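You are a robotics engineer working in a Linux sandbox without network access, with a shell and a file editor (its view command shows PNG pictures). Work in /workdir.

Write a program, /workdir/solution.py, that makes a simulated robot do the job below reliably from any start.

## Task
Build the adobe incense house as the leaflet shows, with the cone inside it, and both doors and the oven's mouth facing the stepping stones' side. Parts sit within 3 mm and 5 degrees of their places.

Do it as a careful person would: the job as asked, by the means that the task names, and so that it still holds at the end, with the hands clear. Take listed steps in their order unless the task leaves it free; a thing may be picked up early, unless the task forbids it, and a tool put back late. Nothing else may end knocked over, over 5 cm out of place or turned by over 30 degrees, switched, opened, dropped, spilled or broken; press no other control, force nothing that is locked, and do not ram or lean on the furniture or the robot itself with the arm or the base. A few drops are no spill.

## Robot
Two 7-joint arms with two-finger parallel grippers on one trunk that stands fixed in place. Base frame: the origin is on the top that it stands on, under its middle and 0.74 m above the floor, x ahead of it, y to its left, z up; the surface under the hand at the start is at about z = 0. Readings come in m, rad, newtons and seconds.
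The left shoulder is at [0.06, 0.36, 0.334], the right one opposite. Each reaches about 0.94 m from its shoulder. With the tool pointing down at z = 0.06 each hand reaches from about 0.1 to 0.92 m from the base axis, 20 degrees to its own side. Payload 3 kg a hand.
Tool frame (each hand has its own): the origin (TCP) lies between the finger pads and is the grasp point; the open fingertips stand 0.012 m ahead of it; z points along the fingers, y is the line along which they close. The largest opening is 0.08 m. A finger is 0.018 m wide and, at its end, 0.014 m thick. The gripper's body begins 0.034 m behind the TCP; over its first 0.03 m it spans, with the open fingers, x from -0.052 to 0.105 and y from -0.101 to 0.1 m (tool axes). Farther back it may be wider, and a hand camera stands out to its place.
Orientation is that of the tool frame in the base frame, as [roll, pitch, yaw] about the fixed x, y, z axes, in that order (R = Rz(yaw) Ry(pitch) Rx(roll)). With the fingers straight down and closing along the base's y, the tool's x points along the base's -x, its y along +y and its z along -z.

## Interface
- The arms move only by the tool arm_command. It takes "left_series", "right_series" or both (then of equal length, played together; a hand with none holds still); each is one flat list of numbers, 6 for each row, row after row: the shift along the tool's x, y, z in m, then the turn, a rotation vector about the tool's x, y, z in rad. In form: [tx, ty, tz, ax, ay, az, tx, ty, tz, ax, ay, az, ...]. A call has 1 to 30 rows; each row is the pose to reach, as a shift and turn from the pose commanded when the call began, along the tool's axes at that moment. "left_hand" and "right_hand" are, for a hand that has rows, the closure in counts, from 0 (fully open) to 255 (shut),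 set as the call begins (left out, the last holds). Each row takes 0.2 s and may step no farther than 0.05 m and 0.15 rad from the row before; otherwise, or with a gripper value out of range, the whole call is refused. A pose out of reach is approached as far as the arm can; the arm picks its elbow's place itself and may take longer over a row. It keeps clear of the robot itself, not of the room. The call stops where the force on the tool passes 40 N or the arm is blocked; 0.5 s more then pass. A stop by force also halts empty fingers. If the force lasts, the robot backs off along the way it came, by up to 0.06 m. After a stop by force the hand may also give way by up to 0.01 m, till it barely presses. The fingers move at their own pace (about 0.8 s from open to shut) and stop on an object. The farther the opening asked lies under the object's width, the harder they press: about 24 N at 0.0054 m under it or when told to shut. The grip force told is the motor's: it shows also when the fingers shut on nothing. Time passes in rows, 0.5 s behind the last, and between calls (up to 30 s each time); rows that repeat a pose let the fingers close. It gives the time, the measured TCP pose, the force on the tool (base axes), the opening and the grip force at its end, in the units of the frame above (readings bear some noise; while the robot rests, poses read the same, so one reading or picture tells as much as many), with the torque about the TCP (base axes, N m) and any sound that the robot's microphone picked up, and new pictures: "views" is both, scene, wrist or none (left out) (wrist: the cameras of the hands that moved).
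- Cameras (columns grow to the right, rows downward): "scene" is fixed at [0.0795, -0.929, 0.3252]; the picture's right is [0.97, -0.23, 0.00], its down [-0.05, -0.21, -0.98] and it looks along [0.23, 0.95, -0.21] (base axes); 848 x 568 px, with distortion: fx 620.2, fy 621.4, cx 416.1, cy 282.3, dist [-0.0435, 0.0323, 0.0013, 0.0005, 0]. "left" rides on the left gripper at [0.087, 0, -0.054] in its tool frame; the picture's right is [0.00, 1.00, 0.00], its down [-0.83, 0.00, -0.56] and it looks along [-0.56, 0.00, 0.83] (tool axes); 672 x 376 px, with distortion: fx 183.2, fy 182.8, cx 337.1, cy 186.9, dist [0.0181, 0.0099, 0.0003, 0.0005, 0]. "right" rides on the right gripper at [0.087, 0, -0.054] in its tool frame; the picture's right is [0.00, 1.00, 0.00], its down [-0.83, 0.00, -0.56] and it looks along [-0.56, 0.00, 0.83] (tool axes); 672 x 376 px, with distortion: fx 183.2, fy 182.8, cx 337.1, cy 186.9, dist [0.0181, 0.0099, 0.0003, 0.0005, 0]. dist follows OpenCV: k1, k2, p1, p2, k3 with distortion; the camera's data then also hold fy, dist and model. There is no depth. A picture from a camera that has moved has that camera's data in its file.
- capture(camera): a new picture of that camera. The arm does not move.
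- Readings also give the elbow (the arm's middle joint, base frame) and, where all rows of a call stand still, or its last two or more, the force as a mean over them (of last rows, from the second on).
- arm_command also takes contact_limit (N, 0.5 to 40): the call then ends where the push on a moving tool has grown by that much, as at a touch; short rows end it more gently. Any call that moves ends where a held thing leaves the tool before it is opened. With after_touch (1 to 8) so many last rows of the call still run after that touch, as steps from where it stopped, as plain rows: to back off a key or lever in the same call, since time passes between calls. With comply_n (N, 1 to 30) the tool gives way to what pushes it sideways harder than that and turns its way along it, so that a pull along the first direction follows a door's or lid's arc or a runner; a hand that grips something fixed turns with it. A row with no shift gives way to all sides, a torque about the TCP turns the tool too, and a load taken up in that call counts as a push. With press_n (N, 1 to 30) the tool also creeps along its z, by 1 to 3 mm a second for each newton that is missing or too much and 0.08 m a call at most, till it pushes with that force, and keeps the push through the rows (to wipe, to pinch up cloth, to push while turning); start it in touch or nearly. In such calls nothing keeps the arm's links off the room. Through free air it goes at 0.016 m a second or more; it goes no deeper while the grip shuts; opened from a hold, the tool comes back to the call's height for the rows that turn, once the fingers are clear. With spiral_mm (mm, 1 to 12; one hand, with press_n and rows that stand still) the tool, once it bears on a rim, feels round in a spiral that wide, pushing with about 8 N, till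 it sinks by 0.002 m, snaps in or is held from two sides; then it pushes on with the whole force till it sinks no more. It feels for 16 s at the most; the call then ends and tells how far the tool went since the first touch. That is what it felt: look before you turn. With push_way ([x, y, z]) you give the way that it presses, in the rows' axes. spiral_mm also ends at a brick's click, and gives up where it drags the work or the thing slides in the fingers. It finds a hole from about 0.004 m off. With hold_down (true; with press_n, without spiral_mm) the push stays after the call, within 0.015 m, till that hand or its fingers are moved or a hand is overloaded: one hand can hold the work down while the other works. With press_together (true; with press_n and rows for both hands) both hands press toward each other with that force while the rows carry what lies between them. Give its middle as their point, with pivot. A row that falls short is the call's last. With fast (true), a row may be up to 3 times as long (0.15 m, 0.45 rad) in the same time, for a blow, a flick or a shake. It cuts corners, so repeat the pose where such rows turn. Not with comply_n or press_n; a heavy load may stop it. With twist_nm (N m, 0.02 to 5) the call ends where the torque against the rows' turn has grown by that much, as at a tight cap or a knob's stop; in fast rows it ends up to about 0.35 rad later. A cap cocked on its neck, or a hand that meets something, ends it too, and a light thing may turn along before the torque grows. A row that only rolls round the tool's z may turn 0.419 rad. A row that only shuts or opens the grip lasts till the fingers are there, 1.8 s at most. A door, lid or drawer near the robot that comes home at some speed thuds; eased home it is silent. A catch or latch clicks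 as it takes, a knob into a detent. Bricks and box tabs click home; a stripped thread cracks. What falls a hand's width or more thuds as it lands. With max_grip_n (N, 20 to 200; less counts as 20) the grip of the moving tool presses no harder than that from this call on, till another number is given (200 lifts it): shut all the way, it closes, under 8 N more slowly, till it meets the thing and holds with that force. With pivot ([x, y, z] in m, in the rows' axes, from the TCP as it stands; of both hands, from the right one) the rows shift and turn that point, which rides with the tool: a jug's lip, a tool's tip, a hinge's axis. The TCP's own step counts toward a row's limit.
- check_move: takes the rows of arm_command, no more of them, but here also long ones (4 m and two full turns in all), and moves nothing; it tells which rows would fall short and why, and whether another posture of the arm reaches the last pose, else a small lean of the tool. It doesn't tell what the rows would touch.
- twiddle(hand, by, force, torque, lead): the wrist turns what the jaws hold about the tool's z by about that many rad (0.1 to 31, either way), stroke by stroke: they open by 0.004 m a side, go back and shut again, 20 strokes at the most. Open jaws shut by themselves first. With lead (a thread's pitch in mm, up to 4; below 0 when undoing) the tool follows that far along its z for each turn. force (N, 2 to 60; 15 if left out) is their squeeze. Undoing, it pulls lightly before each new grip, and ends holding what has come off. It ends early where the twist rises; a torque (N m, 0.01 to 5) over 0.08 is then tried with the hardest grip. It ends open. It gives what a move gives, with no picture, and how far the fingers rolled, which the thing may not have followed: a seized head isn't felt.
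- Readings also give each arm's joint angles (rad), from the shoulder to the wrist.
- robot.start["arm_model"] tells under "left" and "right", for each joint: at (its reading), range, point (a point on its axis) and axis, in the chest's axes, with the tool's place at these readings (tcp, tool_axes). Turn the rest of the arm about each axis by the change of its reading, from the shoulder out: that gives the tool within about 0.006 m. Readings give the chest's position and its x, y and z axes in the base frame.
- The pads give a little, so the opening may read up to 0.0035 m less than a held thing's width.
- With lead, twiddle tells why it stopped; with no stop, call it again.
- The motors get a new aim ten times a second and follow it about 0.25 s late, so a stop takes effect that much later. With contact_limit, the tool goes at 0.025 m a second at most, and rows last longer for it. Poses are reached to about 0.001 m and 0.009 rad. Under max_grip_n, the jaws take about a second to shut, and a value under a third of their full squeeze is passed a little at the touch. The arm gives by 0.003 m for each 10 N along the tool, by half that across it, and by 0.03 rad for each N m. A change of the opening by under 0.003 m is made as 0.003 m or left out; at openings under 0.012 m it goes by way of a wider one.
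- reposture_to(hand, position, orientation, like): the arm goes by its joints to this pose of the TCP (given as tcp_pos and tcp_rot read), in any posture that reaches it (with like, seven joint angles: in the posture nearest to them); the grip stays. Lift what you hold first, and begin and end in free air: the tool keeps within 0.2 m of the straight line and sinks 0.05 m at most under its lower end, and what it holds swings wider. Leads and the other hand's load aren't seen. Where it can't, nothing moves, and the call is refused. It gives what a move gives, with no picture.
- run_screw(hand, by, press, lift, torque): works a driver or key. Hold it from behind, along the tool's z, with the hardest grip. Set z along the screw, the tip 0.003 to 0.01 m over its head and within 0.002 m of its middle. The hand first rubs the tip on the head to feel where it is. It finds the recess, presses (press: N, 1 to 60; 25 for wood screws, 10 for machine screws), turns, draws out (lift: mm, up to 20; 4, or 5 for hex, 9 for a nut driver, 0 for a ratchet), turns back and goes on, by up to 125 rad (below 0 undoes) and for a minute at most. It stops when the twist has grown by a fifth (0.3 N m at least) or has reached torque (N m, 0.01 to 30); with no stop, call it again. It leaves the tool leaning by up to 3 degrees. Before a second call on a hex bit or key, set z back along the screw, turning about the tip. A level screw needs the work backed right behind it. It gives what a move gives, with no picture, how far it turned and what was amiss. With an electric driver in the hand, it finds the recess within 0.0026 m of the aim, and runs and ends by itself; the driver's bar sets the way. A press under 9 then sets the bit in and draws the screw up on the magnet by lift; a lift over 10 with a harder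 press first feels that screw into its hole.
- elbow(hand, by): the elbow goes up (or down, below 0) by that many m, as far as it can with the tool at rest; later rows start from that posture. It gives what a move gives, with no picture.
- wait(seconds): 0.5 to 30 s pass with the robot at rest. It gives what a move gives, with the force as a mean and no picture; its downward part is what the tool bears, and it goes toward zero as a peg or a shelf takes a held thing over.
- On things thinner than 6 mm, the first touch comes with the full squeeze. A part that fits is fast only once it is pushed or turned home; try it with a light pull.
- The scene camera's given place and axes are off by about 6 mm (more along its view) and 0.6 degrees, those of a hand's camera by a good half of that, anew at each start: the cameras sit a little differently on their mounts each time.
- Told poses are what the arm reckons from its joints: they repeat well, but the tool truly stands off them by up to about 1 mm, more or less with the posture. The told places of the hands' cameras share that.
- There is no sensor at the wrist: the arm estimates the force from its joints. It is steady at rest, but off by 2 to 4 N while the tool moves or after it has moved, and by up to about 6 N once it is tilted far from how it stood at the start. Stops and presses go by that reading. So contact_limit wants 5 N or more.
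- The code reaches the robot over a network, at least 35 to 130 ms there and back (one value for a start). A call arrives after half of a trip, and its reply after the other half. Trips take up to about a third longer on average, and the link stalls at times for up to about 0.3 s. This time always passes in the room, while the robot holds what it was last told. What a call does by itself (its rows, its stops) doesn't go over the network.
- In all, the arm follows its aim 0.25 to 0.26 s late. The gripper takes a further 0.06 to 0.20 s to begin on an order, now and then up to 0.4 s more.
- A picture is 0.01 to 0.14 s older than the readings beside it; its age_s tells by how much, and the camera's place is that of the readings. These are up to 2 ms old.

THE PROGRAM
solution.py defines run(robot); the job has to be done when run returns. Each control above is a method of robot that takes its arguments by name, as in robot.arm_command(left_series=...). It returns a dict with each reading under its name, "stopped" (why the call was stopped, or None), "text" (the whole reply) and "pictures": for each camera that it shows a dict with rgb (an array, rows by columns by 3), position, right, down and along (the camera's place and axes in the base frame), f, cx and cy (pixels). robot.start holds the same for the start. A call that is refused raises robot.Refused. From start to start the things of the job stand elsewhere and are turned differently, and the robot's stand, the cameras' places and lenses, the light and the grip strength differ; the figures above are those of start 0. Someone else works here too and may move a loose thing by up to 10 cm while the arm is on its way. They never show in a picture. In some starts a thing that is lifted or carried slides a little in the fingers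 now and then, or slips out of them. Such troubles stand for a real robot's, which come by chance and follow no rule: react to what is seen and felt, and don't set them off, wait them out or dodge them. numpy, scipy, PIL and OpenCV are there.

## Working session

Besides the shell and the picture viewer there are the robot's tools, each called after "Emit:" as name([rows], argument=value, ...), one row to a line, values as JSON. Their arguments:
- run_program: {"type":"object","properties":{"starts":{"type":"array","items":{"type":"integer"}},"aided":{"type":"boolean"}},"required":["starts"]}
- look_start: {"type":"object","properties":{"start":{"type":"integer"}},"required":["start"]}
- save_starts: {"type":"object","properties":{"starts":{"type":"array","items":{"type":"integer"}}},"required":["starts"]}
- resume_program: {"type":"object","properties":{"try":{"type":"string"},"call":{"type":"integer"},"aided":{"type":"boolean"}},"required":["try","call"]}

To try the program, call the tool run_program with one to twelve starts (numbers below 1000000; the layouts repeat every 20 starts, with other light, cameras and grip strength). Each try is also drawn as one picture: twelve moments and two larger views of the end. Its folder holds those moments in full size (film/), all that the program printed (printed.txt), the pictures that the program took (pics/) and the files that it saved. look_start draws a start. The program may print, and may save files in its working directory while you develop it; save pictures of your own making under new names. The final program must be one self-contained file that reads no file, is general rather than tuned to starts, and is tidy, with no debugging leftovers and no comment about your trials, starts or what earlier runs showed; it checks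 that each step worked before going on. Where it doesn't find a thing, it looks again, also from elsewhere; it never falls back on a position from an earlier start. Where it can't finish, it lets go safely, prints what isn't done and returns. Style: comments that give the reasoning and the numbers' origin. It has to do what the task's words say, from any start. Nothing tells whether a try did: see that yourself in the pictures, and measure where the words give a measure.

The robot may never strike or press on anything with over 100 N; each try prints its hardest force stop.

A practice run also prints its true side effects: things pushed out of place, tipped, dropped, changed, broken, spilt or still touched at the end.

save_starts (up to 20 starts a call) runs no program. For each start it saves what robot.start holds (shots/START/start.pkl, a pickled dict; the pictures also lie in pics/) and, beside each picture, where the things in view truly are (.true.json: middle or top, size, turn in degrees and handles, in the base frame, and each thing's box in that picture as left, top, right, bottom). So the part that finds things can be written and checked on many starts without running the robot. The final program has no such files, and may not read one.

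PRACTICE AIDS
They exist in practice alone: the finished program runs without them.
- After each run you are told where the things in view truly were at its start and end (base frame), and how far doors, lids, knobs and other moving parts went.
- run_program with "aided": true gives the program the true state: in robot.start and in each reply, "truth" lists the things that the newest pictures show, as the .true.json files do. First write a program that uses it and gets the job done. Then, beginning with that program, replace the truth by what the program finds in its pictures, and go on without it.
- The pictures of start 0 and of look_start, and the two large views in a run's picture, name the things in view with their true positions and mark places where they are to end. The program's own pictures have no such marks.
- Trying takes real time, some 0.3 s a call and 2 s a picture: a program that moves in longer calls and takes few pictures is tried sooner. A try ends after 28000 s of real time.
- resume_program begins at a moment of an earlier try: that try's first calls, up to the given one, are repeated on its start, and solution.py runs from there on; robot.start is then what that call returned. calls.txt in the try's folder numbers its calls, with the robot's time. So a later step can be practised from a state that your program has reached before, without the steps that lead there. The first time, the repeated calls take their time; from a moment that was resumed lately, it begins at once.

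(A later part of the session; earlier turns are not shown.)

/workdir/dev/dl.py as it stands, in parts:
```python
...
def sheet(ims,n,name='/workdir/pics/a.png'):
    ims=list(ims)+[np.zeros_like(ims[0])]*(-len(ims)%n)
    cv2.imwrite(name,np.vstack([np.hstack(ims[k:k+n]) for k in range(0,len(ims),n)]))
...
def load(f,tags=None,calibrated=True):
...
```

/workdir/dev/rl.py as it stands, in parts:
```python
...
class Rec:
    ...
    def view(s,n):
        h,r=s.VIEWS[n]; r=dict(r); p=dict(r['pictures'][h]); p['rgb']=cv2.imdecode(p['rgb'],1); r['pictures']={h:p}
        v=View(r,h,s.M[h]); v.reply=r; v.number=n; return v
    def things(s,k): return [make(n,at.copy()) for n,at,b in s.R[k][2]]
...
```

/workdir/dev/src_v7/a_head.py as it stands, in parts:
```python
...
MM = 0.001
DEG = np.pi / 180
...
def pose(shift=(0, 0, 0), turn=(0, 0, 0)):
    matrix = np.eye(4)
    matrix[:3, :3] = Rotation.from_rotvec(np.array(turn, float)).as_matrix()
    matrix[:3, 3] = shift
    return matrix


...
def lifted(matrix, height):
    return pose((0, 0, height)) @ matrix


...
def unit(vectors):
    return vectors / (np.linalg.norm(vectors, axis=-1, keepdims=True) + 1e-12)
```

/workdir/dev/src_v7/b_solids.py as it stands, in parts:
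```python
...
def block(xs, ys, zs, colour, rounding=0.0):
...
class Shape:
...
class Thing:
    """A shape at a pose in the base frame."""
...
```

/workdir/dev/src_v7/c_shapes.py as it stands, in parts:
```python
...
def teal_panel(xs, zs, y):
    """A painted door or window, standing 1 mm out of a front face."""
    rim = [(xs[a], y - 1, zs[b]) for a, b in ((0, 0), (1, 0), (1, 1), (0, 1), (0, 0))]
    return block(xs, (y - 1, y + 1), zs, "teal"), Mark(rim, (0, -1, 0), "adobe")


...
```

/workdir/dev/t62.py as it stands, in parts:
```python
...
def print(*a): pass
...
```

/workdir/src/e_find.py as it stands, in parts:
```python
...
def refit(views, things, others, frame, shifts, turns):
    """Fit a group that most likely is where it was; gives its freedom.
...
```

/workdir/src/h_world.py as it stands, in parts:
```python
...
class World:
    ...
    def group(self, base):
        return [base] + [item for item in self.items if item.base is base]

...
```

```bash
cd /workdir && cat /tmp/l158.txt | cut -c1-125 | head -120; for s in 146 147 149 152 157; do grep -h "^DROP\|slipped" runs/028_start$s/log.txt | cut -c1-22 | tr '\n' '|'; echo; done
```

```text
40:DROP holder [374.0 -78.7 110.9 -113.5 3.9 -0.0]
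41:Looking again: drill.
43:The holder has slipped out of the fingers.
68:  registered holder [364.7 -103.2 0.0 0.0 -0.0 1.0] None False
70:  plan holder left cost 2.0 [364.7 -103.2 20.5 -59.0 0.0 0.0] [201.1 -87.3 27.7 -60.7 -0.0 0.0] 7 4 0.18
95:  plan cone right cost 4.6 [259.3 179.6 24.1 135.3 -12.0 0.0] [201.9 -89.2 38.9 74.6 -11.9 -0.2] 8 4 0.18
107:DROP cone [259.5 174.3 109.2 133.3 -13.5 -4.8]
108:Looking again: drill.
110:The cone has slipped out of the fingers.
135:  registered cone [260.3 174.4 7.3 82.7 -41.9 -41.9] None False
141:  plan cone right cost 64.6 [248.7 165.8 15.3 36.3 0.0 0.0] [361.4 -160.4 15.3 -15.6 -0.0 0.0] 8 5 0.18
171:  registered cone [372.0 -149.1 7.3 84.7 -36.0 -36.0] None False
173:  plan cone right cost 64.5 [364.1 -156.7 15.3 43.9 0.0 -0.0] [361.3 -55.2 15.3 74.4 0.0 -0.0] 5 3 0.18
202:  registered cone [375.5 -55.7 7.3 75.4 -58.7 -58.7] None False
204:  plan cone right cost 64.6 [361.4 -59.2 15.3 14.2 -0.0 0.0] [221.1 201.0 15.3 44.3 -0.0 -0.0] 6 4 0.18
234:  registered cone [371.0 -148.8 7.3 84.8 -35.6 -35.6] None False
236:  plan cone right cost 64.6 [363.2 -156.5 15.3 44.5 0.0 0.0] [223.6 203.5 15.3 44.5 0.0 -0.0] 5 5 0.18
274:  registered cone [231.4 211.6 7.3 84.6 -36.2 -36.2] None False
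280:  plan cone right cost 64.7 [220.9 201.6 15.3 223.6 -0.0 0.0] [361.4 -160.4 15.3 164.5 -0.0 0.0] 8 5 0.18
309:  registered cone [375.7 -64.3 7.3 61.0 -80.9 -80.9] None False
311:  plan cone right cost 64.5 [361.7 -60.3 15.3 164.0 -0.0 0.0] [221.0 198.9 15.3 134.4 0.0 -0.0] 6 4 0.18
350:  registered cone [232.1 188.4 7.3 41.2 -101.4 -101.4] None False
352:  plan cone right cost 64.5 [222.0 198.8 15.3 134.2 0.0 -0.0] [361.0 -161.1 15.3 134.4 0.0 0.0] 8 5 0.18
384:  registered cone [391.9 7.9 6.8 39.8 -98.1 -103.8] None False
386:  plan cone right cost 65.3 [381.8 18.2 15.6 134.2 -0.0 -0.0] [361.0 -60.3 15.3 164.4 -3.2 0.0] 7 3 0.18
415:  registered cone [376.4 -64.6 7.3 61.0 -80.9 -80.9] None False
417:  plan cone left cost 64.4 [362.4 -60.6 15.3 -16.0 -0.0 -0.0] [361.4 -160.4 15.3 -15.7 -0.0 0.0] 7 3 0.18
447:  registered cone [375.3 -163.8 7.3 60.9 -81.0 -81.0] None False
449:  plan cone left cost 20.4 [359.5 -159.2 18.5 -196.1 -45.0 0.0] [327.4 347.2 21.8 -135.7 25.0 0.0] 7 6 0.18
477:  registered cone [403.0 360.4 0.0 -0.0 0.0 48.5] None False
479:  plan cone left cost 2.7 [403.0 360.4 22.0 -56.5 0.0 -0.0] [201.3 -88.2 37.2 -60.7 -0.0 -0.0] 5 6 0.18
507:  plan door wall left cost 3.5 [364.9 145.8 58.1 -233.2 0.0 -0.0] [233.3 -96.9 57.3 -105.5 -0.1 0.1] 6 4 0.18
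531:  plan plain wall left cost 0.4 [400.9 172.1 58.3 -53.1 -0.0 0.0] [169.7 -79.3 57.2 -105.5 -0.0 0.2] 5 5 0.18
556:  plan short wall left cost 0.5 [414.5 227.3 58.3 -53.1 -0.0 0.0] [188.2 -136.8 57.2 -15.5 0.1 -0.1] 5 5 0.18
596:  plan short wall left cost 0.6 [457.7 169.7 58.3 -53.1 -0.0 0.0] [215.4 -38.5 57.2 -15.5 0.2 0.1] 5 5 0.18
635:  plan beam left cost 3.9 [241.9 -298.4 27.4 -145.7 -0.0 -0.0] [147.7 -100.3 66.7 -195.4 -0.2 -0.1] 9 4 0.18
662:  plan beam left cost 4.2 [263.3 -329.8 27.4 -145.7 -0.0 -0.0] [161.0 -49.4 66.9 -195.5 -0.0 -0.1] 9 4 0.18
689:  plan beam left cost 4.4 [325.1 -333.6 28.9 -145.7 -0.0 -0.0] [201.4 -87.8 68.9 -195.5 -0.0 -0.1] 9 4 0.18
717:  plan roof left cost 3.0 [453.1 -225.8 23.1 -116.5 0.0 -0.0] [196.5 -105.5 86.7 -105.5 0.1 0.2] 8 4 0.18
729:DROP roof [455.7 -230.8 110.0 -115.7 5.4 3.6]
730:Looking again: drill.
732:The roof has slipped out of the fingers.
759:  registered roof [463.1 -218.3 0.7 -0.0 -0.0 63.2] None False
761:  plan roof left cost 5.0 [455.0 -234.3 23.2 -116.8 -0.0 0.0] [196.6 -105.4 86.8 -105.6 0.0 -0.0] 8 4 0.18
788:  plan room left cost 0.4 [439.6 -104.7 34.2 -134.6 -0.0 0.0] [196.1 -106.3 104.0 -105.5 -0.1 0.1] 7 4 0.18
814:The upper room sits too far off its place; setting it in anew.
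816:  plan room left cost 0.1 [195.4 -108.2 104.1 -105.8 0.3 0.2] [196.1 -106.7 103.9 -105.4 -0.1 -0.0] 7 3 0.18
841:The upper room sits too far off its place; setting it in anew.
843:  plan room left cost 0.1 [195.3 -108.2 104.1 -105.6 0.2 0.1] [196.3 -107.0 103.9 -105.4 -0.2 0.0] 7 3 0.18
869:The upper room sits too far off its place; setting it in anew.
871:  plan room left cost 0.1 [195.4 -109.3 104.1 -105.2 0.3 0.2] [195.8 -107.6 104.1 -105.4 -0.1 0.1] 7 3 0.18
897:The upper room sits too far off its place; setting it in anew.
899:  plan room left cost 0.1 [195.1 -110.0 104.0 -105.4 0.3 0.1] [195.6 -108.5 104.0 -105.4 -0.1 -0.0] 7 3 0.18
911:Looking again: the left arm stopped: stopped in row 7 (left hand): the held thing left the tool; the commanded pose is no
913:The room has slipped out of the fingers.
939:  registered short wall [187.9 -138.1 7.8 0.0 -0.0 -15.5] plinth True
950:  registered room [196.0 -108.5 72.0 -0.0 -0.0 75.3] plinth False
952:  plan room left cost 1.1 [196.0 -108.5 96.5 -194.7 -0.0 -0.0] [195.9 -107.9 95.0 -195.6 -0.0 0.0] 7 3 0.18
977:The upper room sits too far off its place; setting it in anew.
979:  plan room left cost 1.4 [194.9 -107.6 96.4 -194.6 5.5 0.3] [195.4 -107.8 95.9 -195.4 6.0 0.0] 7 3 0.18
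1005:The upper room sits too far off its place; setting it in anew.
1007:  plan room left cost 1.4 [194.6 -107.8 96.4 -195.4 5.3 -0.0] [195.4 -108.1 96.0 -195.4 6.0 0.1] 7 3 0.18
1019:Looking again: the left arm stopped: stopped in row 7 (left hand): the held thing left the tool; the commanded pose is n
1021:The room has slipped out of the fingers.
1047:  registered short wall [187.7 -138.3 7.7 0.0 0.0 -15.1] plinth True
1051:  registered beam [202.3 -88.9 54.6 0.0 0.0 -15.4] plinth True
1062:  registered room [195.5 -108.4 72.2 0.0 -0.0 75.0] plinth False
1066:  registered roof [200.8 -90.7 65.1 -0.0 0.0 74.1] plinth False
1068:  plan room left cost 2.3 [195.5 -108.4 96.7 -15.0 0.0 0.0] [380.0 -120.0 24.5 -15.7 0.0 0.0] 7 4 0.18
1088:  plan roof left cost 3.1 [195.8 -108.0 87.6 -15.9 0.0 -0.0] [196.4 -105.6 86.8 -15.7 -0.0 0.0] 7 3 0.18
1117:  plan room left cost 1.4 [381.9 -121.4 24.5 -15.3 0.0 0.0] [197.6 -107.0 94.8 -15.4 0.1 0.1] 7 4 0.18
1143:The upper room sits too far off its place; setting it in anew.
1145:  plan room left cost 1.7 [199.3 -107.5 96.2 -15.6 -5.8 -0.1] [198.0 -107.1 95.9 -15.4 -5.9 0.0] 7 3 0.18
1172:The upper room sits too far off its place; setting it in anew.
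1174:  plan room left cost 1.6 [199.2 -108.2 96.1 -15.3 -5.8 -0.0] [198.3 -107.3 95.6 -15.3 -6.0 0.1] 7 3 0.18
1200:The upper room sits too far off its place; setting it in anew.
1202:  plan room left cost 1.8 [199.7 -107.8 95.8 -15.9 -5.7 -0.2] [198.5 -107.3 95.7 -15.3 -6.0 0.0] 7 3 0.18
1229:The upper room sits too far off its place; setting it in anew.
1231:  plan room left cost 1.9 [200.0 -107.9 95.7 -15.4 -5.7 -0.1] [198.9 -107.4 95.7 -15.3 -5.9 0.1] 7 3 0.18
1258:The upper room sits too far off its place; setting it in anew.
1260:  plan room left cost 1.9 [200.0 -107.8 95.7 -15.3 -5.9 -0.1] [198.8 -107.3 95.6 -15.3 -5.9 0.1] 7 3 0.18
1286:The upper room sits too far off its place; setting it in anew.
1288:  plan room left cost 1.7 [200.2 -108.5 96.1 -15.5 -5.7 -0.2] [198.9 -107.6 95.8 -15.4 -5.9 0.0] 7 3 0.18
1317:The upper room sits too far off its place; setting it in anew.
1319:  plan room left cost 2.0 [199.7 -108.1 95.8 -15.4 -5.8 -0.2] [199.2 -107.5 95.7 -15.4 -5.9 0.1] 7 3 0.18
1346:The upper room sits too far off its place; setting it in anew.
1347:GIVEN UP upper room
1349:  plan chimney right cost 2.2 [250.6 93.5 20.8 90.5 -12.0 -0.0] [207.4 -63.3 91.2 89.7 -11.9 -0.0] 7 4 0.18
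1361:DROP chimney [247.6 97.1 110.6 91.1 -9.2 -1.4]
1362:Looking again: drill.
1364:The chimney has slipped out of the fingers.
1390:  registered chimney [247.4 107.8 11.1 19.5 117.0 117.0] None False
1392:  plan chimney right cost 18.0 [254.1 127.4 18.2 251.1 27.0 -0.0] [378.9 -175.7 24.9 104.6 -45.0 0.0] 8 5 0.18
1420:  registered chimney [381.4 -96.9 0.0 0.0 -0.0 -10.5] None False
1422:  plan chimney left cost 1.5 [381.4 -96.9 19.0 -70.5 -0.0 0.0] [206.8 -62.6 89.6 -75.8 0.0 -0.0] 7 4 0.18
1447:The chimney pot sits too far off its place; setting it in anew.
1449:  plan chimney left cost 2.5 [207.8 -64.4 91.0 -75.4 -5.5 0.2] [207.4 -63.3 91.0 -90.4 -5.9 -0.0] 7 3 0.18
1475:The chimney pot sits too far off its place; setting it in anew.
1477:  plan chimney left cost 2.6 [207.5 -64.6 90.8 -75.5 -5.6 0.1] [207.2 -63.6 90.9 -75.4 -5.9 -0.0] 7 3 0.18
1503:The chimney pot sits too far off its place; setting it in anew.
1505:  plan chimney left cost 2.5 [207.5 -65.0 90.1 -75.4 0.4 0.2] [207.2 -64.0 89.9 -75.4 0.0 0.1] 7 3 0.18
1531:The chimney pot sits too far off its place; setting it in anew.
1533:  plan chimney left cost 2.6 [207.3 -64.7 89.9 -75.2 0.5 0.1] [207.0 -63.7 89.8 -75.4 0.0 0.0] 7 3 0.18
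1559:The chimney pot sits too far off its place; setting it in anew.
1561:  plan chimney left cost 2.6 [207.0 -65.0 90.7 -75.6 -5.3 0.1] [206.7 -63.8 90.6 -75.4 -6.0 -0.0] 7 3 0.18
1586:The chimney pot sits too far off its place; setting it in anew.
1588:  plan chimney left cost 2.3 [207.2 -65.2 90.1 -75.4 0.5 0.1] [206.9 -64.5 89.5 -75.4 -0.0 0.1] 7 3 0.18
1613:The chimney pot sits too far off its place; setting it in anew.
1615:  plan chimney left cost 2.5 [206.5 -65.2 90.0 -75.5 0.5 0.1] [206.7 -64.3 89.7 -75.4 -0.0 0.0] 7 3 0.18
1641:The chimney pot sits too far off its place; setting it in anew.
1643:  plan chimney left cost 2.5 [206.5 -65.4 89.9 -75.5 0.5 0.2] [206.3 -64.4 89.5 -75.5 -0.0 -0.0] 7 3 0.18
1669:The chimney pot sits too far off its place; setting it in anew.
1671:  plan chimney left cost 2.5 [206.4 -64.2 90.9 -75.3 -5.4 0.2] [206.8 -64.6 90.6 -90.4 -6.0 0.1] 7 3 0.18
1696:The chimney pot sits too far off its place; setting it in anew.
1698:  plan chimney left cost 2.7 [206.3 -65.7 90.0 -75.6 0.4 0.1] [206.3 -64.2 90.1 -75.5 0.0 -0.1] 7 3 0.18
1723:The chimney pot sits too far off its place; setting it in anew.
1725:  plan chimney left cost 2.6 [206.8 -65.4 90.1 -75.3 0.6 0.1] [206.5 -64.5 89.9 -75.5 0.0 0.0] 7 3 0.18
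1751:The chimney pot sits too far off its place; setting it in anew.
1753:  plan chimney left cost 2.7 [206.3 -66.0 89.9 -75.3 0.5 0.2] [206.2 -64.4 89.9 -75.4 -0.0 0.0] 7 3 0.18
1779:The chimney pot sits too far off its place; setting it in anew.
DROP holder [438.1 391|The holder has slipped|DROP cone [167.0 -0.7 |The cone has slipped o|DROP beam [245.4 -75.8|The beam has slipped o|DROP chimney [390.6 -3|The chimney has slippe|DROP oven [436.9 3.8 1|The oven has slipped o|
DROP roof [412.8 -344.|The roof has slipped o|
The holder has slipped|DROP holder [378.0 1.2|The holder has slipped|DROP roof [450.2 -180.|The roof has slipped o|The roof has slipped o|
DROP holder [286.6 71.|The holder has slipped|DROP room [183.6 -12.2|The room has slipped o|DROP chimney [474.1 -1|The chimney has slippe|
DROP holder [205.0 65.|The holder has slipped|
```

```bash
cd /workdir && sed -n '761,815p' runs/028_start158/log.txt | cut -c1-200; grep -h "   seated" runs/028_start158/log.txt | head -12 | cut -c1-100
```

```text
  plan roof left cost 5.0 [455.0 -234.3 23.2 -116.8 -0.0 0.0] [196.6 -105.4 86.8 -105.6 0.0 -0.0] 8 4 0.18
     measure roof #274 | roof 114 0.99 [-0.4 -0.7 -0.0 -0.0 -0.0 -0.1]
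       newest 114 0.99
     measure roof #275 | roof 228 0.94 [0.4 0.3 1.0 0.0 -0.0 0.1]
       newest 113 0.88
     feel [-0.1 -0.5 0.4 0.1 0.1 0.0] False [0.2, 1.9, 2.7] 0.034
     measure roof #276 | roof 377 0.94 [-0.0 -0.2 1.0 0.0 -0.0 0.2]
       newest 150 0.93
     trim [-0.2 -0.3 0.5 -0.1 0.1 0.0]
   grip roof 0.0174 25.8 [0.0, 1.9, 2.7]
     held 0.92 [-0.1 -0.1 0.1 -0.0 -0.0 -0.0]
     track #278 0.98 0.98 
     house #278 | plinth 259 0.90 [-0.3 -0.3 0.4 -0.1 -0.1 0.2]
     guides  | door wall 27 0.96 [0.1 -0.0 -0.0 -0.0 0.0 0.0] | plain wall 26 0.96 [0.2 -0.4 0.0 0.0 0.0 0.3] | short wall 0 0.00 [0.0 0.0 0.0 0.0 0.0 0.0] | short wall 66 0.88 [0.0 -0.0 -0.0 0.0 -0.0
     feel [0.1 0.4 0.3 -0.1 -0.2 -0.0] False [1.3, 3.7, 1.4] 0.0174
     track #279 0.99 0.99 
     house #279 | plinth 408 0.88 [-0.2 0.1 0.4 -0.0 0.0 -0.1]
     guides  | door wall 68 0.97 [-0.1 0.1 -0.0 -0.0 -0.0 0.1] | plain wall 71 1.00 [0.1 -0.1 -0.0 0.0 -0.0 -0.0] | short wall 0 0.00 [0.0 0.0 0.0 0.0 0.0 0.0] | short wall 90 0.94 [0.2 0.0 -0.0 -0.0 
     trim [0.2 0.3 -0.0 0.0 0.1 -0.3]
     feel [0.1 -0.3 1.8 0.0 0.2 0.0] False [0.0, 3.1, 7.3] 0.0174
   lowered flat roof: 0.3 mm left (0, 0) 0.0
     house #280 | plinth 411 0.89 [0.4 -0.0 0.2 -0.1 -0.1 -0.0]
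     seated #280 | roof 87 0.98 [-0.0 0.4 0.0 -0.0 0.2 0.2]
     posture left [0.489, -0.258, -1.171, 2.1, -0.257, 1.155, -1.785]
   seated flat roof: 0.33 [-1.0 0.1 0.3 0.1 0.3 0.2]
== upper room 3695.5
  heading room 40 [439.6 -104.7 0.7 -0.0 -0.0 45.4]
  plan room left cost 0.4 [439.6 -104.7 34.2 -134.6 -0.0 0.0] [196.1 -106.3 104.0 -105.5 -0.1 0.1] 7 4 0.18
     measure room #281 | room 69 1.00 [-0.8 -0.5 0.0 -0.0 -0.0 0.0]
       newest 68 1.00
     neighbour cactus 324 0.43
     measure room #282 | room 132 1.00 [0.4 0.4 0.5 -0.0 -0.0 0.1]
       newest 63 0.98
     feel [-0.2 -0.1 0.2 -0.2 0.0 -0.0] False [-0.2, 2.9, 2.4] 0.0554
     measure room #283 | room 226 0.99 [-0.2 0.3 1.4 -0.0 0.0 0.2]
       newest 94 0.96
     trim [0.0 -0.3 -0.6 -0.4 -0.0 -0.0]
   grip room 0.0355 25.5 [0.0, 2.9, 2.4]
     held 1.00 [-0.3 -0.1 -0.1 -0.0 0.0 -0.0]
     track #285 0.99 0.99 
     house #285 | plinth 408 0.92 [-0.2 -0.1 -0.0 -0.1 -0.0 0.1]
     guides  | roof 43 0.93 [0.0 0.0 -0.0 -0.0 0.0 -0.0]
     feel [-0.4 0.1 -0.2 0.3 0.3 0.2] False [0.2, 1.5, 0.8] 0.0355
     track #286 0.96 0.96 
     house #286 | plinth 437 0.89 [-0.1 0.2 -0.0 -0.0 -0.0 -0.0]
     guides  | roof 42 0.98 [0.1 0.0 -0.0 -0.0 0.0 -0.0]
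     trim [-0.2 -0.0 -0.5 0.3 -0.1 -0.0]
     feel [-0.2 -0.5 3.0 -0.2 -0.1 -0.2] False [-0.2, 3.7, 6.1] 0.0355
   lowered upper room: 1.5 mm left (0, 0) 0.0
     house #287 | plinth 415 0.91 [0.1 0.1 0.1 0.0 -0.1 0.1]
     seated #287 | room 78 0.96 [-1.4 -0.1 0.2 -0.2 0.3 -0.2]
     posture left [0.483, -0.258, -1.164, 2.101, -0.26, 1.155, -1.785]
   seated upper room: 0.92 [-2.8 0.2 0.2 -0.2 0.4 -0.4]
The upper room sits too far off its place; setting it in anew.
== upper room 3784.5
     seated #47 | holder 50 1.00 [0.1 -0.5 0.1 -0.2 -0.3 0.0]
   seated incense holder: 0.31 [-0.9 -0.5 -0.0 -0.3 0.0 -74.8]
     seated #197 | cone 21 0.90 [-0.1 0.0 0.0 -0.1 -0.2 -0.0]
   seated incense cone: 0.56 [-1.3 -0.9 -0.3 0.0 -0.1 -29.7]
     seated #204 | door wall 153 0.98 [-0.3 -0.0 -0.0 -0.3 -0.3 0.1]
   seated door wall: 0.14 [0.0 -0.4 -0.2 -0.1 -0.3 0.3]
     seated #211 | plain wall 158 0.99 [-0.1 -0.1 -0.1 -0.1 0.2 0.1]
   seated plain wall: 0.07 [-0.0 0.1 0.1 0.4 0.3 -179.9]
     seated #220 | short wall 44 0.98 [-0.1 0.1 -0.0 -0.2 -0.0 0.2]
   seated left wall: 0.26 [-0.1 0.9 -0.2 0.3 0.4 -179.8]
     seated #229 | short wall 43 0.91 [-0.0 -0.1 -0.0 0.1 0.0 0.0]
   seated right wall: 0.07 [0.2 -0.2 0.1 -0.4 -0.0 179.9]
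```

```bash
cd /workdir && for d in runs/02[568]_start*; do [ -f $d/log.txt ] && echo "${d#runs/} $(grep -h '   seated \(flat roof\|upper room\|chimney\)' $d/log.txt | head -3 | awk '{printf "%s %s %s %s yaw %s | ", $3,$4,$5,$6,$10}')"; done; grep -n "seated cactus\|heading cactus\|seated dome\|heading oven" runs/028_start157/log.txt runs/028_start153/log.txt | cut -c1-140
```

```text
025_start105 roof: 0.39 [-1.0 0.1 yaw 0.2] | room: 0.26 [-0.1 0.7 yaw 0.6] | pot: 0.70 [-2.0 0.4 yaw 74.9] | 
025_start110 roof: 0.20 [-0.0 0.5 yaw 0.5] | room: 0.43 [-1.1 0.7 yaw -0.1] | pot: 0.42 [-0.5 1.2 yaw -14.7] | 
025_start112 roof: 0.19 [-0.2 0.1 yaw 0.7] | room: 0.44 [-0.6 1.0 yaw 0.7] | pot: 0.38 [-1.0 0.7 yaw 150.3] | 
025_start113 roof: 0.35 [-1.1 -0.2 yaw 0.4] | room: 0.79 [-1.0 -2.1 yaw -0.4] | room: 0.61 [-1.9 -0.2 yaw -0.3] | 
025_start116 roof: 0.50 [-0.1 1.5 yaw 0.2] | room: 0.42 [-1.3 0.2 yaw -0.6] | pot: 0.22 [0.6 0.1 yaw -0.3] | 
025_start118 roof: 0.25 [-0.2 0.8 yaw 0.2] | room: 0.62 [-1.7 0.7 yaw -0.0] | pot: 0.33 [0.6 0.8 yaw -75.3] | 
025_start119 roof: 0.25 [0.1 0.7 yaw -0.1] | room: 0.51 [-0.6 1.5 yaw 0.0] | pot: 0.29 [-0.3 0.8 yaw 30.3] | 
025_start122 roof: 0.10 [0.1 0.3 yaw 0.2] | room: 0.65 [1.9 -0.1 yaw 0.5] | pot: 0.11 [-0.1 -0.3 yaw 164.8] | 
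026_start120 roof: 0.44 [-0.5 1.2 yaw -0.0] | room: 0.33 [-0.4 -0.7 yaw -0.4] | pot: 0.54 [-1.6 0.4 yaw 89.8] | 
026_start121 roof: 0.31 [0.9 0.0 yaw -0.1] | room: 0.15 [0.0 0.3 yaw 0.4] | pot: 0.32 [-0.5 -0.9 yaw -30.0] | 
026_start123 roof: 0.25 [-0.7 -0.3 yaw 0.3] | room: 0.75 [-2.2 -0.5 yaw -0.0] | room: 0.82 [-2.5 0.1 yaw -0.4] | 
026_start124 roof: 0.27 [-0.8 -0.3 yaw 0.4] | room: 0.59 [-0.7 -1.6 yaw -0.6] | pot: 0.65 [-0.9 -1.7 yaw 105.2] | 
026_start126 roof: 0.14 [0.2 -0.4 yaw 0.0] | room: 0.26 [-0.7 -0.0 yaw -0.0] | pot: 0.20 [-0.6 0.0 yaw 90.0] | 
026_start127 roof: 0.25 [-0.4 0.5 yaw -0.2] | room: 0.58 [-1.4 1.0 yaw -0.3] | pot: 0.25 [-0.7 -0.3 yaw -14.9] | 
026_start128 
026_start129 roof: 0.10 [-0.2 -0.1 yaw 0.0] | room: 0.67 [-1.7 1.2 yaw 0.4] | pot: 0.36 [-0.9 0.5 yaw 60.1] | 
028_start142 roof: 0.46 [1.2 0.6 yaw -0.3] | room: 0.84 [2.5 0.3 yaw -0.1] | room: 0.53 [1.4 0.3 yaw 0.1] | 
028_start146 roof: 0.31 [-0.4 0.8 yaw 0.2] | room: 1.00 [-1.8 2.1 yaw 0.5] | room: 0.67 [1.0 1.7 yaw 0.0] | 
028_start147 roof: 0.41 [0.2 1.2 yaw -0.1] | room: 0.86 [-0.1 2.5 yaw 0.4] | room: 0.38 [-0.8 0.7 yaw 0.0] | 
028_start149 roof: 0.12 [0.0 0.2 yaw 0.4] | room: 0.42 [-0.6 1.1 yaw 0.2] | pot: 0.42 [-0.8 1.0 yaw 60.0] | 
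028_start151 
028_start152 roof: 0.49 [0.5 1.4 yaw 0.7] | room: 0.36 [-0.6 0.9 yaw 0.3] | pot: 0.36 [-1.0 0.4 yaw -29.9] | 
028_start153 roof: 0.19 [0.1 0.5 yaw -0.1] | room: 0.33 [1.0 -0.4 yaw -0.4] | pot: 0.31 [-0.8 0.3 yaw 60.0] | 
028_start156 roof: 0.25 [-0.1 0.8 yaw 0.2] | room: 0.70 [-1.9 1.0 yaw -0.2] | 
028_start157 roof: 0.25 [-0.4 0.5 yaw 0.0] | room: 0.46 [-0.7 -1.0 yaw -0.4] | pot: 0.41 [1.1 -0.2 yaw 89.9] | 
028_start158 roof: 0.33 [-1.0 0.1 yaw 0.2] | room: 0.92 [-2.8 0.2 yaw -0.4] | room: 1.02 [-3.1 0.6 yaw -0.2] | 
runs/028_start157/log.txt:449:  heading oven 17 [425.3 -36.7 0.6 -0.0 0.0 -68.7]
runs/028_start157/log.txt:456:  heading oven 69 [425.3 -36.8 0.6 0.0 -0.0 -69.4]
runs/028_start157/log.txt:482:  heading oven 0 [273.1 -167.6 7.3 -0.0 -0.1 -89.4]
runs/028_start157/log.txt:489:  heading oven 74 [273.3 -167.3 7.5 -0.0 -0.1 -89.1]
runs/028_start157/log.txt:493:   seated dome oven: 0.20 [0.5 -0.2 0.3 0.1 -0.1 0.3]
runs/028_start157/log.txt:495:  heading cactus 19 [476.1 -135.0 0.4 -0.0 -0.0 -65.3]
runs/028_start157/log.txt:518:  heading cactus 0 [336.6 -168.3 7.7 -0.2 -0.1 -89.4]
runs/028_start157/log.txt:525:  heading cactus 18 [335.5 -168.7 7.8 -0.2 -0.1 -86.6]
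runs/028_start157/log.txt:527:   seated cactus: 0.56 [0.3 -0.5 0.1 0.0 -0.2 2.8]
runs/028_start153/log.txt:382:  heading oven 3 [432.0 -167.2 1.3 0.0 0.0 89.0]
runs/028_start153/log.txt:389:  heading oven 101 [432.1 -167.1 1.0 0.0 0.0 46.2]
runs/028_start153/log.txt:418:  heading oven 0 [248.0 -150.7 6.9 -0.0 0.0 -91.0]
runs/028_start153/log.txt:425:  heading oven 91 [249.4 -150.2 7.2 -0.0 0.0 -93.8]
runs/028_start153/log.txt:429:   seated dome oven: 0.52 [0.3 -0.3 -0.1 0.1 -0.5 -2.5]
runs/028_start153/log.txt:431:  heading cactus 9 [484.3 -310.2 0.1 -0.0 -0.0 73.6]
runs/028_start153/log.txt:438:  heading cactus 35 [484.2 -310.2 0.5 0.0 -0.0 73.4]
runs/028_start153/log.txt:462:  heading cactus 0 [312.6 -152.3 7.7 -0.2 -0.2 -90.9]
runs/028_start153/log.txt:469:  heading cactus 18 [311.6 -153.4 7.7 -0.2 -0.2 -92.2]
runs/028_start153/log.txt:471:   seated cactus: 0.34 [-0.3 -0.5 0.6 0.2 -0.4 -1.2]
```

```bash
cd /workdir && cat > dev/t70.py <<'E'
import pickle,sys,glob,re,numpy as np
NAME={'flat roof':('flat roof',(-36,14)),'upper room':('upper room',(-54,14)),'chimney pot':('chimney pot',(-9,18))}
for f in sorted(sum((glob.glob(f'/workdir/runs/{g}/calls.pkl') for g in sys.argv[2:]),[])):
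    C=pickle.load(open(f,'rb')); L=open(f.replace('calls.pkl','log.txt')).read().split('\n'); out=[]
    for i,l in enumerate(L):
        m=re.match(r'     seated #\d+ \| (roof|room|chimney) \S+ \S+ \[(\S+) (\S+)',l)
        if not m: continue
        c=[c for c in C if c[0]=='capture' and c[1]<=i][-1]; T={t['name']:t for t in c[3]['truth']}
        s=next((x for x in L[i:i+30] if x.startswith('   seated ')),None)
        if s is None or 'clay yard plinth' not in T: continue
        n=s[10:].split(':')[0]; P=T['clay yard plinth']; a=np.radians(P['yaw']); R=np.array([[np.cos(a),np.sin(a)],[-np.sin(a),np.cos(a)]])
        def off(n): return R@(np.array(T[n]['centre'][:2])-P['centre'][:2])*1000-NAME[n][1]
        if n not in T or 'flat roof' not in T: continue
        pl=[x for x in L[:i] if x.startswith('  plan')][-1]; hd=float(pl.split('[')[2].split()[3])
        mz=[x for x in L[:i] if x.startswith('     measure r') or x.startswith('     measure c')][-1].split('[')[1].split()[2]
        lo=[x for x in L[:i] if x.startswith('   lowered')][-1].split(':')[1].split()[0]
        e=s.split('[')[1].split()[:2]
        out.append(f"{m.group(1)[:4]} h{(hd-P['yaw']+180)%360-180:.0f} z{mz} l{lo} s({m.group(2)},{m.group(3)}) e({e[0]},{e[1]}) T({off(n)[0]:.1f},{off(n)[1]:.1f})"+(f" R({off('flat roof')[0]:.1f},{off('flat roof')[1]:.1f})" if n!='flat roof' else ''))
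    out=[o for o in out if o[:4] in sys.argv[1]]
    print(f.split('/')[-2][9:],*out[:int(7 if len(sys.argv)==3 and '*' not in sys.argv[2] else 2)],sep=' | ')
E
python3 dev/t70.py room '02[568]_*'; python3 dev/t70.py roof,room 028_start158 | tr '|' '\n'
```

```text
105 | room h-0 z1.1 l2.2 s(0.7,-0.5) e(-0.1,0.7) T(-0.6,1.1) R(0.5,0.8)
110 | room h180 z0.9 l1.4 s(-0.8,-0.1) e(-1.1,0.7) T(-0.2,0.5) R(-0.2,0.9)
112 | room h90 z0.5 l1.6 s(0.3,1.0) e(-0.6,1.0) T(-0.3,-1.7) R(0.7,-1.0)
113 | room h-90 z1.3 l2.1 s(-0.8,-1.6) e(-1.0,-2.1) T(-0.2,-0.9) R(-0.2,-0.6) | room h-180 z1.5 l2.0 s(-0.6,0.4) e(-1.9,-0.2) T(-0.3,0.1) R(-0.2,-0.6)
116 | room h-180 z0.6 l1.7 s(-1.2,0.0) e(-1.3,0.2) T(-0.2,-0.9) R(-0.2,-0.6)
118 | room h-180 z0.6 l1.3 s(-0.9,0.1) e(-1.7,0.7) T(-0.1,0.6) R(0.5,0.8)
119 | room h180 z0.3 l0.1 s(-0.7,0.1) e(-0.6,1.5) T(2.0,1.0) R(1.0,1.0)
122 | room h-0 z0.9 l1.5 s(0.8,0.1) e(1.9,-0.1) T(0.5,0.1) R(-0.5,-0.3)
120 | room h-90 z1.3 l1.2 s(0.1,-1.1) e(-0.4,-0.7) T(0.5,-0.9) R(0.5,-0.2)
121 | room h-180 z1.3 l1.6 s(-0.6,0.8) e(0.0,0.3) T(0.8,0.4) R(0.7,-0.9)
123 | room h-180 z1.5 l1.2 s(-0.8,0.3) e(-2.2,-0.5) T(-1.1,0.2) R(-1.1,0.4) | room h-180 z1.4 l1.3 s(-0.7,0.1) e(-2.5,0.1) T(-1.2,1.2) R(-1.1,0.4)
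124 | room h-90 z1.1 l1.0 s(0.2,-0.7) e(-0.7,-1.6) T(-0.9,-1.6) R(0.2,-1.3)
126 | room h-180 z1.1 l1.1 s(-0.5,-0.0) e(-0.7,-0.0) T(-0.2,-0.2) R(-0.1,0.6)
127 | room h-180 z0.8 l0.8 s(-0.8,-0.0) e(-1.4,1.0) T(-0.9,1.3) R(-0.7,0.2)
128
129 | room h-180 z1.2 l1.2 s(-0.9,0.1) e(-1.7,1.2) T(-1.3,0.8) R(-0.3,0.3)
142 | room h-0 z1.3 l2.0 s(0.7,-0.5) e(2.5,0.3) T(2.5,0.2) R(1.5,-0.2) | room h-0 z2.0 l2.0 s(-0.2,-0.1) e(1.4,0.3) T(2.5,0.2) R(1.5,-0.2)
146 | room h-180 z1.2 l1.6 s(-0.8,0.3) e(-1.8,2.1) T(-1.1,0.9) R(-1.1,0.6) | room h0 z1.0 l1.7 s(1.2,-0.0) e(1.0,1.7) T(-0.1,0.8) R(-0.1,0.6)
147 | room h90 z1.1 l2.1 s(-0.0,1.3) e(-0.1,2.5) T(-0.9,1.3) R(0.3,0.3) | room h-180 z1.6 l1.0 s(-0.5,0.1) e(-0.8,0.7) T(0.2,0.5) R(0.2,1.3)
149 | room h-180 z0.9 l1.2 s(-1.0,0.2) e(-0.6,1.1) T(-0.3,0.5) R(-0.3,0.3)
151
152 | room h180 z1.0 l1.1 s(-0.7,0.0) e(-0.6,0.9) T(0.5,1.4) R(0.6,1.0)
153 | room h-90 z1.3 l1.8 s(0.2,-1.0) e(1.0,-0.4) T(2.7,1.1) R(1.7,1.4)
156 | room h180 z1.2 l1.7 s(-1.7,-0.6) e(-1.9,1.0) T(-1.3,1.0) R(-0.3,0.4)
157 | room h-90 z1.6 l1.7 s(-0.1,-1.1) e(-0.7,-1.0) T(-0.8,-0.0) R(-0.8,-0.4)
158 | room h-180 z1.4 l1.5 s(-1.4,-0.1) e(-2.8,0.2) T(-2.1,0.1) R(-1.4,0.2) | room h-179 z1.5 l1.0 s(-1.1,0.1) e(-3.1,0.6) T(-2.1,0.1) R(-2.3,-0.0)
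158 
 roof h-180 z1.0 l0.3 s(-0.0,0.4) e(-1.0,0.1) T(-0.4,0.5) 
 room h-180 z1.4 l1.5 s(-1.4,-0.1) e(-2.8,0.2) T(-2.1,0.1) R(-1.4,0.2) 
 room h-179 z1.5 l1.0 s(-1.1,0.1) e(-3.1,0.6) T(-2.1,0.1) R(-2.3,-0.0) 
 room h-179 z1.9 l2.0 s(-1.4,0.2) e(-4.1,-0.1) T(-3.0,-0.2) R(-2.3,-0.0) 
 room h-179 z1.6 l1.5 s(-1.0,0.4) e(-4.8,0.1) T(-4.0,-0.5) R(-3.3,-0.3) 
 room h90 z0.2 l1.1 s(0.2,0.6) e(-2.9,0.9) T(-3.0,-0.2) R(-3.3,-0.3) 
 room h91 z1.6 l1.6 s(-0.2,1.0) e(-2.7,1.0) T(-3.0,-0.2) R(-3.3,-0.3)
```

```bash
cd /workdir; for d in runs/02[5-7]_start*; do echo "${d#runs/} $(grep -o 'real [0-9]* cpu [0-9]*' $d/printed.txt) calls $(wc -l < $d/calls.txt)"; done | awk '{printf "%s %s/%s/%s  ", $1,$3,$5,$7} END{print ""}'; grep -n "^DROP\|^Looking\|  registered\|  plan \|push plan" runs/028_start151/log.txt | tail -14 | cut -c1-140 | head -9; sed -n '447,500p' runs/028_start156/log.txt | grep -v "shown\|posture\|look plan" | cut -c1-200 | head -30; cat dev/rl.py
```

```text
025_start105 1506/130/732  025_start110 2090/192/949  025_start112 1536/132/766  025_start113 2293/214/1122  025_start116 2236/261/1011  025_start118 1542/131/735  025_start119 1744/177/841  025_start122 2189/209/1041  026_start120 2432/228/979  026_start121 2905/296/1217  026_start123 2090/156/856  026_start124 2047/161/894  026_start126 1944/163/832  026_start127 2424/210/977  026_start128 1348/157/609  026_start129 1799/137/771  027_start130 4802/678/1548  027_start131 3637/543/1156  027_start134 2272/475/555  027_start135 1707/237/562  027_start137 6606/2380/1330  027_start143 4310/613/1426  027_start144 1723/269/451  027_start148 6163/1636/1681  
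142:  plan cone left cost 4.4 [532.8 224.0 22.0 -194.3 0.0 -0.0] [228.3 -55.4 36.4 -191.3 0.0 -0.0] 5 5 0.18
169:  plan door wall left cost 0.7 [380.0 164.1 57.8 -104.5 -0.0 -0.0] [226.5 -22.2 56.9 -176.3 0.1 -0.1] 5 4 0.18
194:  plan plain wall left cost 0.7 [422.6 152.9 58.0 -104.5 -0.0 -0.0] [230.7 -88.0 57.0 -176.2 0.0 -0.1] 5 5 0.18
218:  plan short wall right cost 0.2 [456.2 107.0 58.0 75.5 0.0 0.0] [279.0 -51.7 56.4 93.8 0.2 0.1] 7 4 0.18
258:  plan short wall left cost 0.3 [474.2 176.7 58.0 -104.5 -0.0 -0.0] [177.3 -59.0 57.0 -86.4 -0.2 -0.2] 5 5 0.18
297:  plan beam left cost 3.8 [274.6 -231.7 27.9 18.0 0.0 -0.0] [257.7 -102.6 66.7 -86.2 -0.1 -0.1] 8 4 0.18
324:  plan beam left cost 4.5 [286.3 -267.8 27.9 18.0 0.0 -0.0] [205.5 -105.9 66.8 -86.4 0.1 -0.1] 8 4 0.18
352:  plan beam left cost 6.3 [216.2 -210.6 30.3 -162.0 -6.0 0.0] [228.3 -55.3 69.3 -86.3 -6.0 -0.2] 8 4 0.18
379:Looking again: no arm can take the beam where it is.
  search chimney 0.61 [274.8 -350.5 -0.0 -0.0 0.0 0.7]
     spot chimney 0.57 0.337 -0.011
  confirm roof 82 0.99 [0.3 0.6 -0.2 0.0 -0.3 -0.3]
  registered roof [211.4 -10.3 65.0 0.0 0.0 -1.0] plinth True
     alikes chimney 5/0.49/59 5/0.46/60 1/0.44/124 1/0.42/40 0/0.00/121 0/0.00/66 -5/0.36/5 -6/0.40/52
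  identify [337.0 -11.0 0.0 0.0 0.0 0.0] | chimney 5 0.49 [380.9 89.1 30.4 -64.1 -8.7 -82.3]
     spot chimney 0.57 0.337 -0.011
     spot chimney 0.41 0.541 -0.005
  identify [541.0 -5.0 0.0 0.0 0.0 0.0] | chimney -30 0.30 [574.3 13.4 74.2 82.3 -5.3 -6.7]
     spot chimney 0.57 0.337 -0.011
     spot chimney 0.41 0.541 -0.005
     spot chimney 0.40 0.541 0.076
exec(open('/workdir/dev/dl.py').read())
exec(open('/workdir/dev/hook.py').read().split('def record')[0])
class Rec:
    def __init__(s,d):
        s.VIEWS,s.R,M=pickle.load(open(glob.glob(f'/workdir/runs/{d}*/rec.pkl')[0],'rb')); s.M={}
        for h,(a,b) in M.items():
            m=Mount.__new__(Mount); m.told,m.error=a,b; s.M[h]=m
    def view(s,n):
        h,r=s.VIEWS[n]; r=dict(r); p=dict(r['pictures'][h]); p['rgb']=cv2.imdecode(p['rgb'],1); r['pictures']={h:p}
        v=View(r,h,s.M[h]); v.reply=r; v.number=n; return v
    def things(s,k): return [make(n,at.copy()) for n,at,b in s.R[k][2]]
    def find(s,tag): return [k for k,r in enumerate(s.R) if tag in r[0]]
    def pic(s,k,scale=2,crop=None,only=None):
        T=s.things(k); names=only or sum(s.R[k][3],[])
        return draw(s.view(s.R[k][1]),[t for t in T if t.name in names],[t for t in T if t.name not in names],scale,crop)
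```

```bash
cd /workdir && export OMP_NUM_THREADS=1 && cat > dev/t71.py <<'E'
exec(open('/workdir/dev/rl.py').read())
def room(h,rnd,dx=0,dy=0):
    panels = [teal_panel((-13.3, -2.5), (1.5, 20.5), -18), teal_panel((5, 13.7), (11.5, 19.7), -18)]
    return Shape([block((-21-dx, 21+dx), (-18-dy, 18+dy), (0, h), "adobe", rnd)] + [piece for piece, _ in panels],[rim for _, rim in panels])
VAR={'now':room(32.5,1.7),'h33.3':room(33.3,1.7),'h34':room(34,1.7),'r1':room(32.5,1.0),'h33r1':room(33,1.0),'w.5':room(32.5,1.7,.5,.5)}
res={k:[] for k in VAR}
for run in ('028_start153','028_start157','028_start147','026_start126','026_start120','026_start129','028_start158'):
    r=Rec(run); ks=[k for k,x in enumerate(r.R) if x[0]=='measure room'][:3]; ksd=[k for k,x in enumerate(r.R) if x[0]=='seated' and x[3]==[['room']]][0]
    views=[r.view(r.R[k][1]) for k in ks]; T=r.things(ks[-1]); p=[t for t in T if t.name=='room'][0]; O=[t for t in T if t is not p]
    v2=r.view(r.R[ksd][1]); T2=r.things(ksd); p2=[t for t in T2 if t.name=='room'][0]; O2=[t for t in T2 if t is not p2]
    for k,S in VAR.items():
        t=Thing('room',S,lifted(p.at,-p.at[2,3])); f=refit(views,[t],O,pose(t.centre),(5*MM,5*MM,0.7*MM),(0,0,8*DEG))
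        t2=Thing('room',S,p2.at.copy()); f2=refit([v2],[t2],O2,pose(t2.centre),(2*MM,2*MM,0.01*MM),(0,0,2*DEG)); d=unit((p2.centre-v2.eye)*(1,1,0))
        res[k].append((t.at[2,3]*1000,f.support,(t2.at-p2.at)[:3,3]@d*1000,f2.support))
np.set_printoptions(precision=2)
for k in VAR: print(k,np.mean(res[k],0),np.std(res[k],0))
E
python3 dev/t71.py
```

```text
now [ 1.07  0.94  0.19  0.96] [ 0.56  0.06  0.13  0.02]
h33.3 [ 0.59  0.90 -0.34  0.96] [ 0.21  0.05  0.05  0.03]
h34 [ 0.11  0.86 -0.86  0.91] [ 0.17  0.04  0.27  0.04]
r1 [ 1.03  0.86  0.12  0.96] [ 0.28  0.05  0.16  0.02]
h33r1 [ 0.64  0.83 -0.24  0.94] [ 0.22  0.06  0.17  0.03]
w.5 [ 0.92  0.77  0.29  0.95] [ 0.26  0.05  0.34  0.02]
```

```bash
cd /workdir && export OMP_NUM_THREADS=1 && python3 - <<'E'
import glob,re,collections,numpy as np
Z=collections.defaultdict(list); Lf=collections.defaultdict(list)
for f in glob.glob('runs/02[568]_*/log.txt'):
    last=None
    for l in open(f):
        m=re.match(r'     measure (\D+) #.*\[(\S+) (\S+) (\S+)',l)
        if m: last=m
        if l.startswith('   grip ') and last: Z[last.group(1)].append(float(last.group(4)))
        m=re.match(r'   lowered (.*): (\S+) mm',l)
        if m and float(m.group(2))<4: Lf[last.group(1)].append(float(m.group(2)))
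for k in Z: print(k,np.median(Z[k]),np.median(Lf[k]),end=' | ')
E
sed -i "s/^VAR=.*/def up(h,rnd,u):\n    panels = [teal_panel((-13.3, -2.5), (1.5+u, 20.5+u), -18), teal_panel((5, 13.7), (11.5+u, 19.7+u), -18)]\n    return Shape([block((-21, 21), (-18, 18), (0, h), 'adobe', rnd)] + [piece for piece, _ in panels],[rim for _, rim in panels])\nVAR={'u33.5':up(33.5,1.7,1),'33.5r2.5':up(33.5,2.5,0),'u33.5r2.5':up(33.5,2.5,1),'u33.2':up(33.2,1.7,0.7),'u34r3':up(34,3,0.5)}/" dev/t71.py; echo; python3 dev/t71.py &
sed -n '352,380p' runs/028_start151/log.txt | cut -c1-170 | tail -16; wait
```

```text
holder 0.6 0.4 | cone 0.6 0.3 | door wall 0.5 -0.2 | plain wall 0.4 -0.1 | short wall 0.2 0.0 | beam 0.3 0.3 | roof 1.0 0.7 | room 1.3 1.6 | chimney 0.6 0.7 | oven 0.8 1.0 | cactus 0.5 0.05 | 
     guides  | door wall 141 0.79 [-0.0 0.0 -0.0 -0.0 -0.0 -0.0] | plain wall 35 0.74 [0.0 0.1 0.0 -0.0 -0.0 0.0]
     feel [0.2 0.1 0.4 0.2 -0.2 0.3] False [0.5, 0.2, -0.2] 0.0088
     track #127 0.84 0.84 
     house #127 | plinth 623 0.93 [-0.1 -0.1 -0.0 -0.2 -0.1 0.0]
     guides  | door wall 172 0.93 [-0.0 -0.0 -0.0 -0.0 -0.0 -0.0] | plain wall 31 0.71 [0.0 0.0 0.0 -0.0 -0.0 0.1]
     trim [0.1 -0.2 -0.4 -0.3 -0.2 0.3]
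     feel [-0.6 -1.4 2.0 0.2 -0.1 -0.1] False [0.8, 0.5, 3.2] 0.0088
   lowered middle beam: 0.5 mm left (0, 0) 0.0
     house #128 | plinth 637 0.84 [0.1 0.0 -0.2 -0.2 -0.2 0.1]
     seated #128 | beam 60 0.83 [-0.8 -0.1 0.0 -0.0 0.2 0.1]
     posture left [0.487, -0.257, -1.169, 2.1, -0.262, 1.155, -1.785]
   seated middle beam: 0.76 [2.1 -0.9 0.2 0.6 0.3 -179.8]
The middle beam sits too far off its place; setting it in anew.
== middle beam 1491.7
Looking again: no arm can take the beam where it is.
== middle beam 1491.7
u33.5 [ 0.45  0.90 -0.50  0.97] [ 0.17  0.05  0.10  0.02]
33.5r2.5 [ 0.53  0.93 -0.42  0.96] [ 0.37  0.06  0.16  0.03]
u33.5r2.5 [ 0.53  0.95 -0.45  0.97] [ 0.40  0.06  0.16  0.02]
u33.2 [ 0.69  0.92 -0.29  0.97] [ 0.20  0.04  0.04  0.02]
u34r3 [ 0.27  0.93 -0.55  0.94] [ 0.35  0.06  0.14  0.04]
```

```bash
cd /workdir && export OMP_NUM_THREADS=1 && cat > dev/t72.py <<'E'
exec(open('/workdir/dev/rl.py').read())
def caps(run): return [c for c in pickle.load(open(f'/workdir/runs/{run}/calls.pkl','rb')) if c[0]=='capture']
ims=[]
r=Rec('028_start142'); c=caps('028_start142')
for line in (450,653): ims.append(r.view(max(n for n,x in enumerate(c) if x[1]<line)).rgb[...,::-1])
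r=Rec('028_start156'); c=caps('028_start156'); L=open('/workdir/runs/028_start156/log.txt').read().split('\n')
ids=[i for i,l in enumerate(L) if l.startswith('  identify') and i>443]; n=max(n for n,x in enumerate(c) if x[1]<=ids[0]); print(n)
ims+= [r.view(n).rgb[...,::-1],r.view(n-3).rgb[...,::-1]]
sheet([np.ascontiguousarray(i) for i in ims],2)
print('\n'.join(l[:170] for l in L[753:801] if 'shown' not in l and 'posture' not in l and 'look plan' not in l))
E
python3 dev/t72.py
```

```text
167
  search cactus 0.73 [291.9 -563.3 -0.1 0.0 0.0 -71.0]
  confirm cactus 264 0.65 [-8.5 -6.4 -21.2 -1.3 -1.7 1.0]
     alikes cactus 24/0.74/94 21/0.72/91 19/0.71/92 18/0.77/87 17/0.73/89 15/0.69/92 14/0.73/91 13/0.73/95
  identify [291.9 -563.3 0.0 0.0 0.0 0.0] | cactus 24 0.74 [319.8 -608.6 7.2 -84.0 -54.4 58.2]
     spot cactus 0.76 0.286 -0.581
     spot cactus 0.70 0.346 -0.587
     alikes cactus 47/0.68/28 42/0.67/26 42/0.70/26 40/0.64/24 38/0.68/26 36/0.72/2 36/0.68/39 26/0.70/95
  identify [346.0 -587.0 0.0 0.0 0.0 0.0] | cactus 47 0.68 [326.1 -644.2 3.6 30.7 26.7 162.9]
     spot cactus 0.76 0.286 -0.581
     spot cactus 0.70 0.346 -0.587
     spot cactus 0.52 0.355 -0.647
     alikes cactus 42/0.72/100 41/0.77/100 40/0.79/100 40/0.71/69 38/0.71/100 37/0.69/100 36/0.68/77 36/0.66/74
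  identify [355.0 -647.0 0.0 0.0 0.0 0.0] | cactus 42 0.72 [357.6 -616.8 28.4 64.3 87.6 -66.1]
  registered cactus [357.6 -616.8 28.4 64.3 87.6 -66.1] None False
== cactus 4006.0
```

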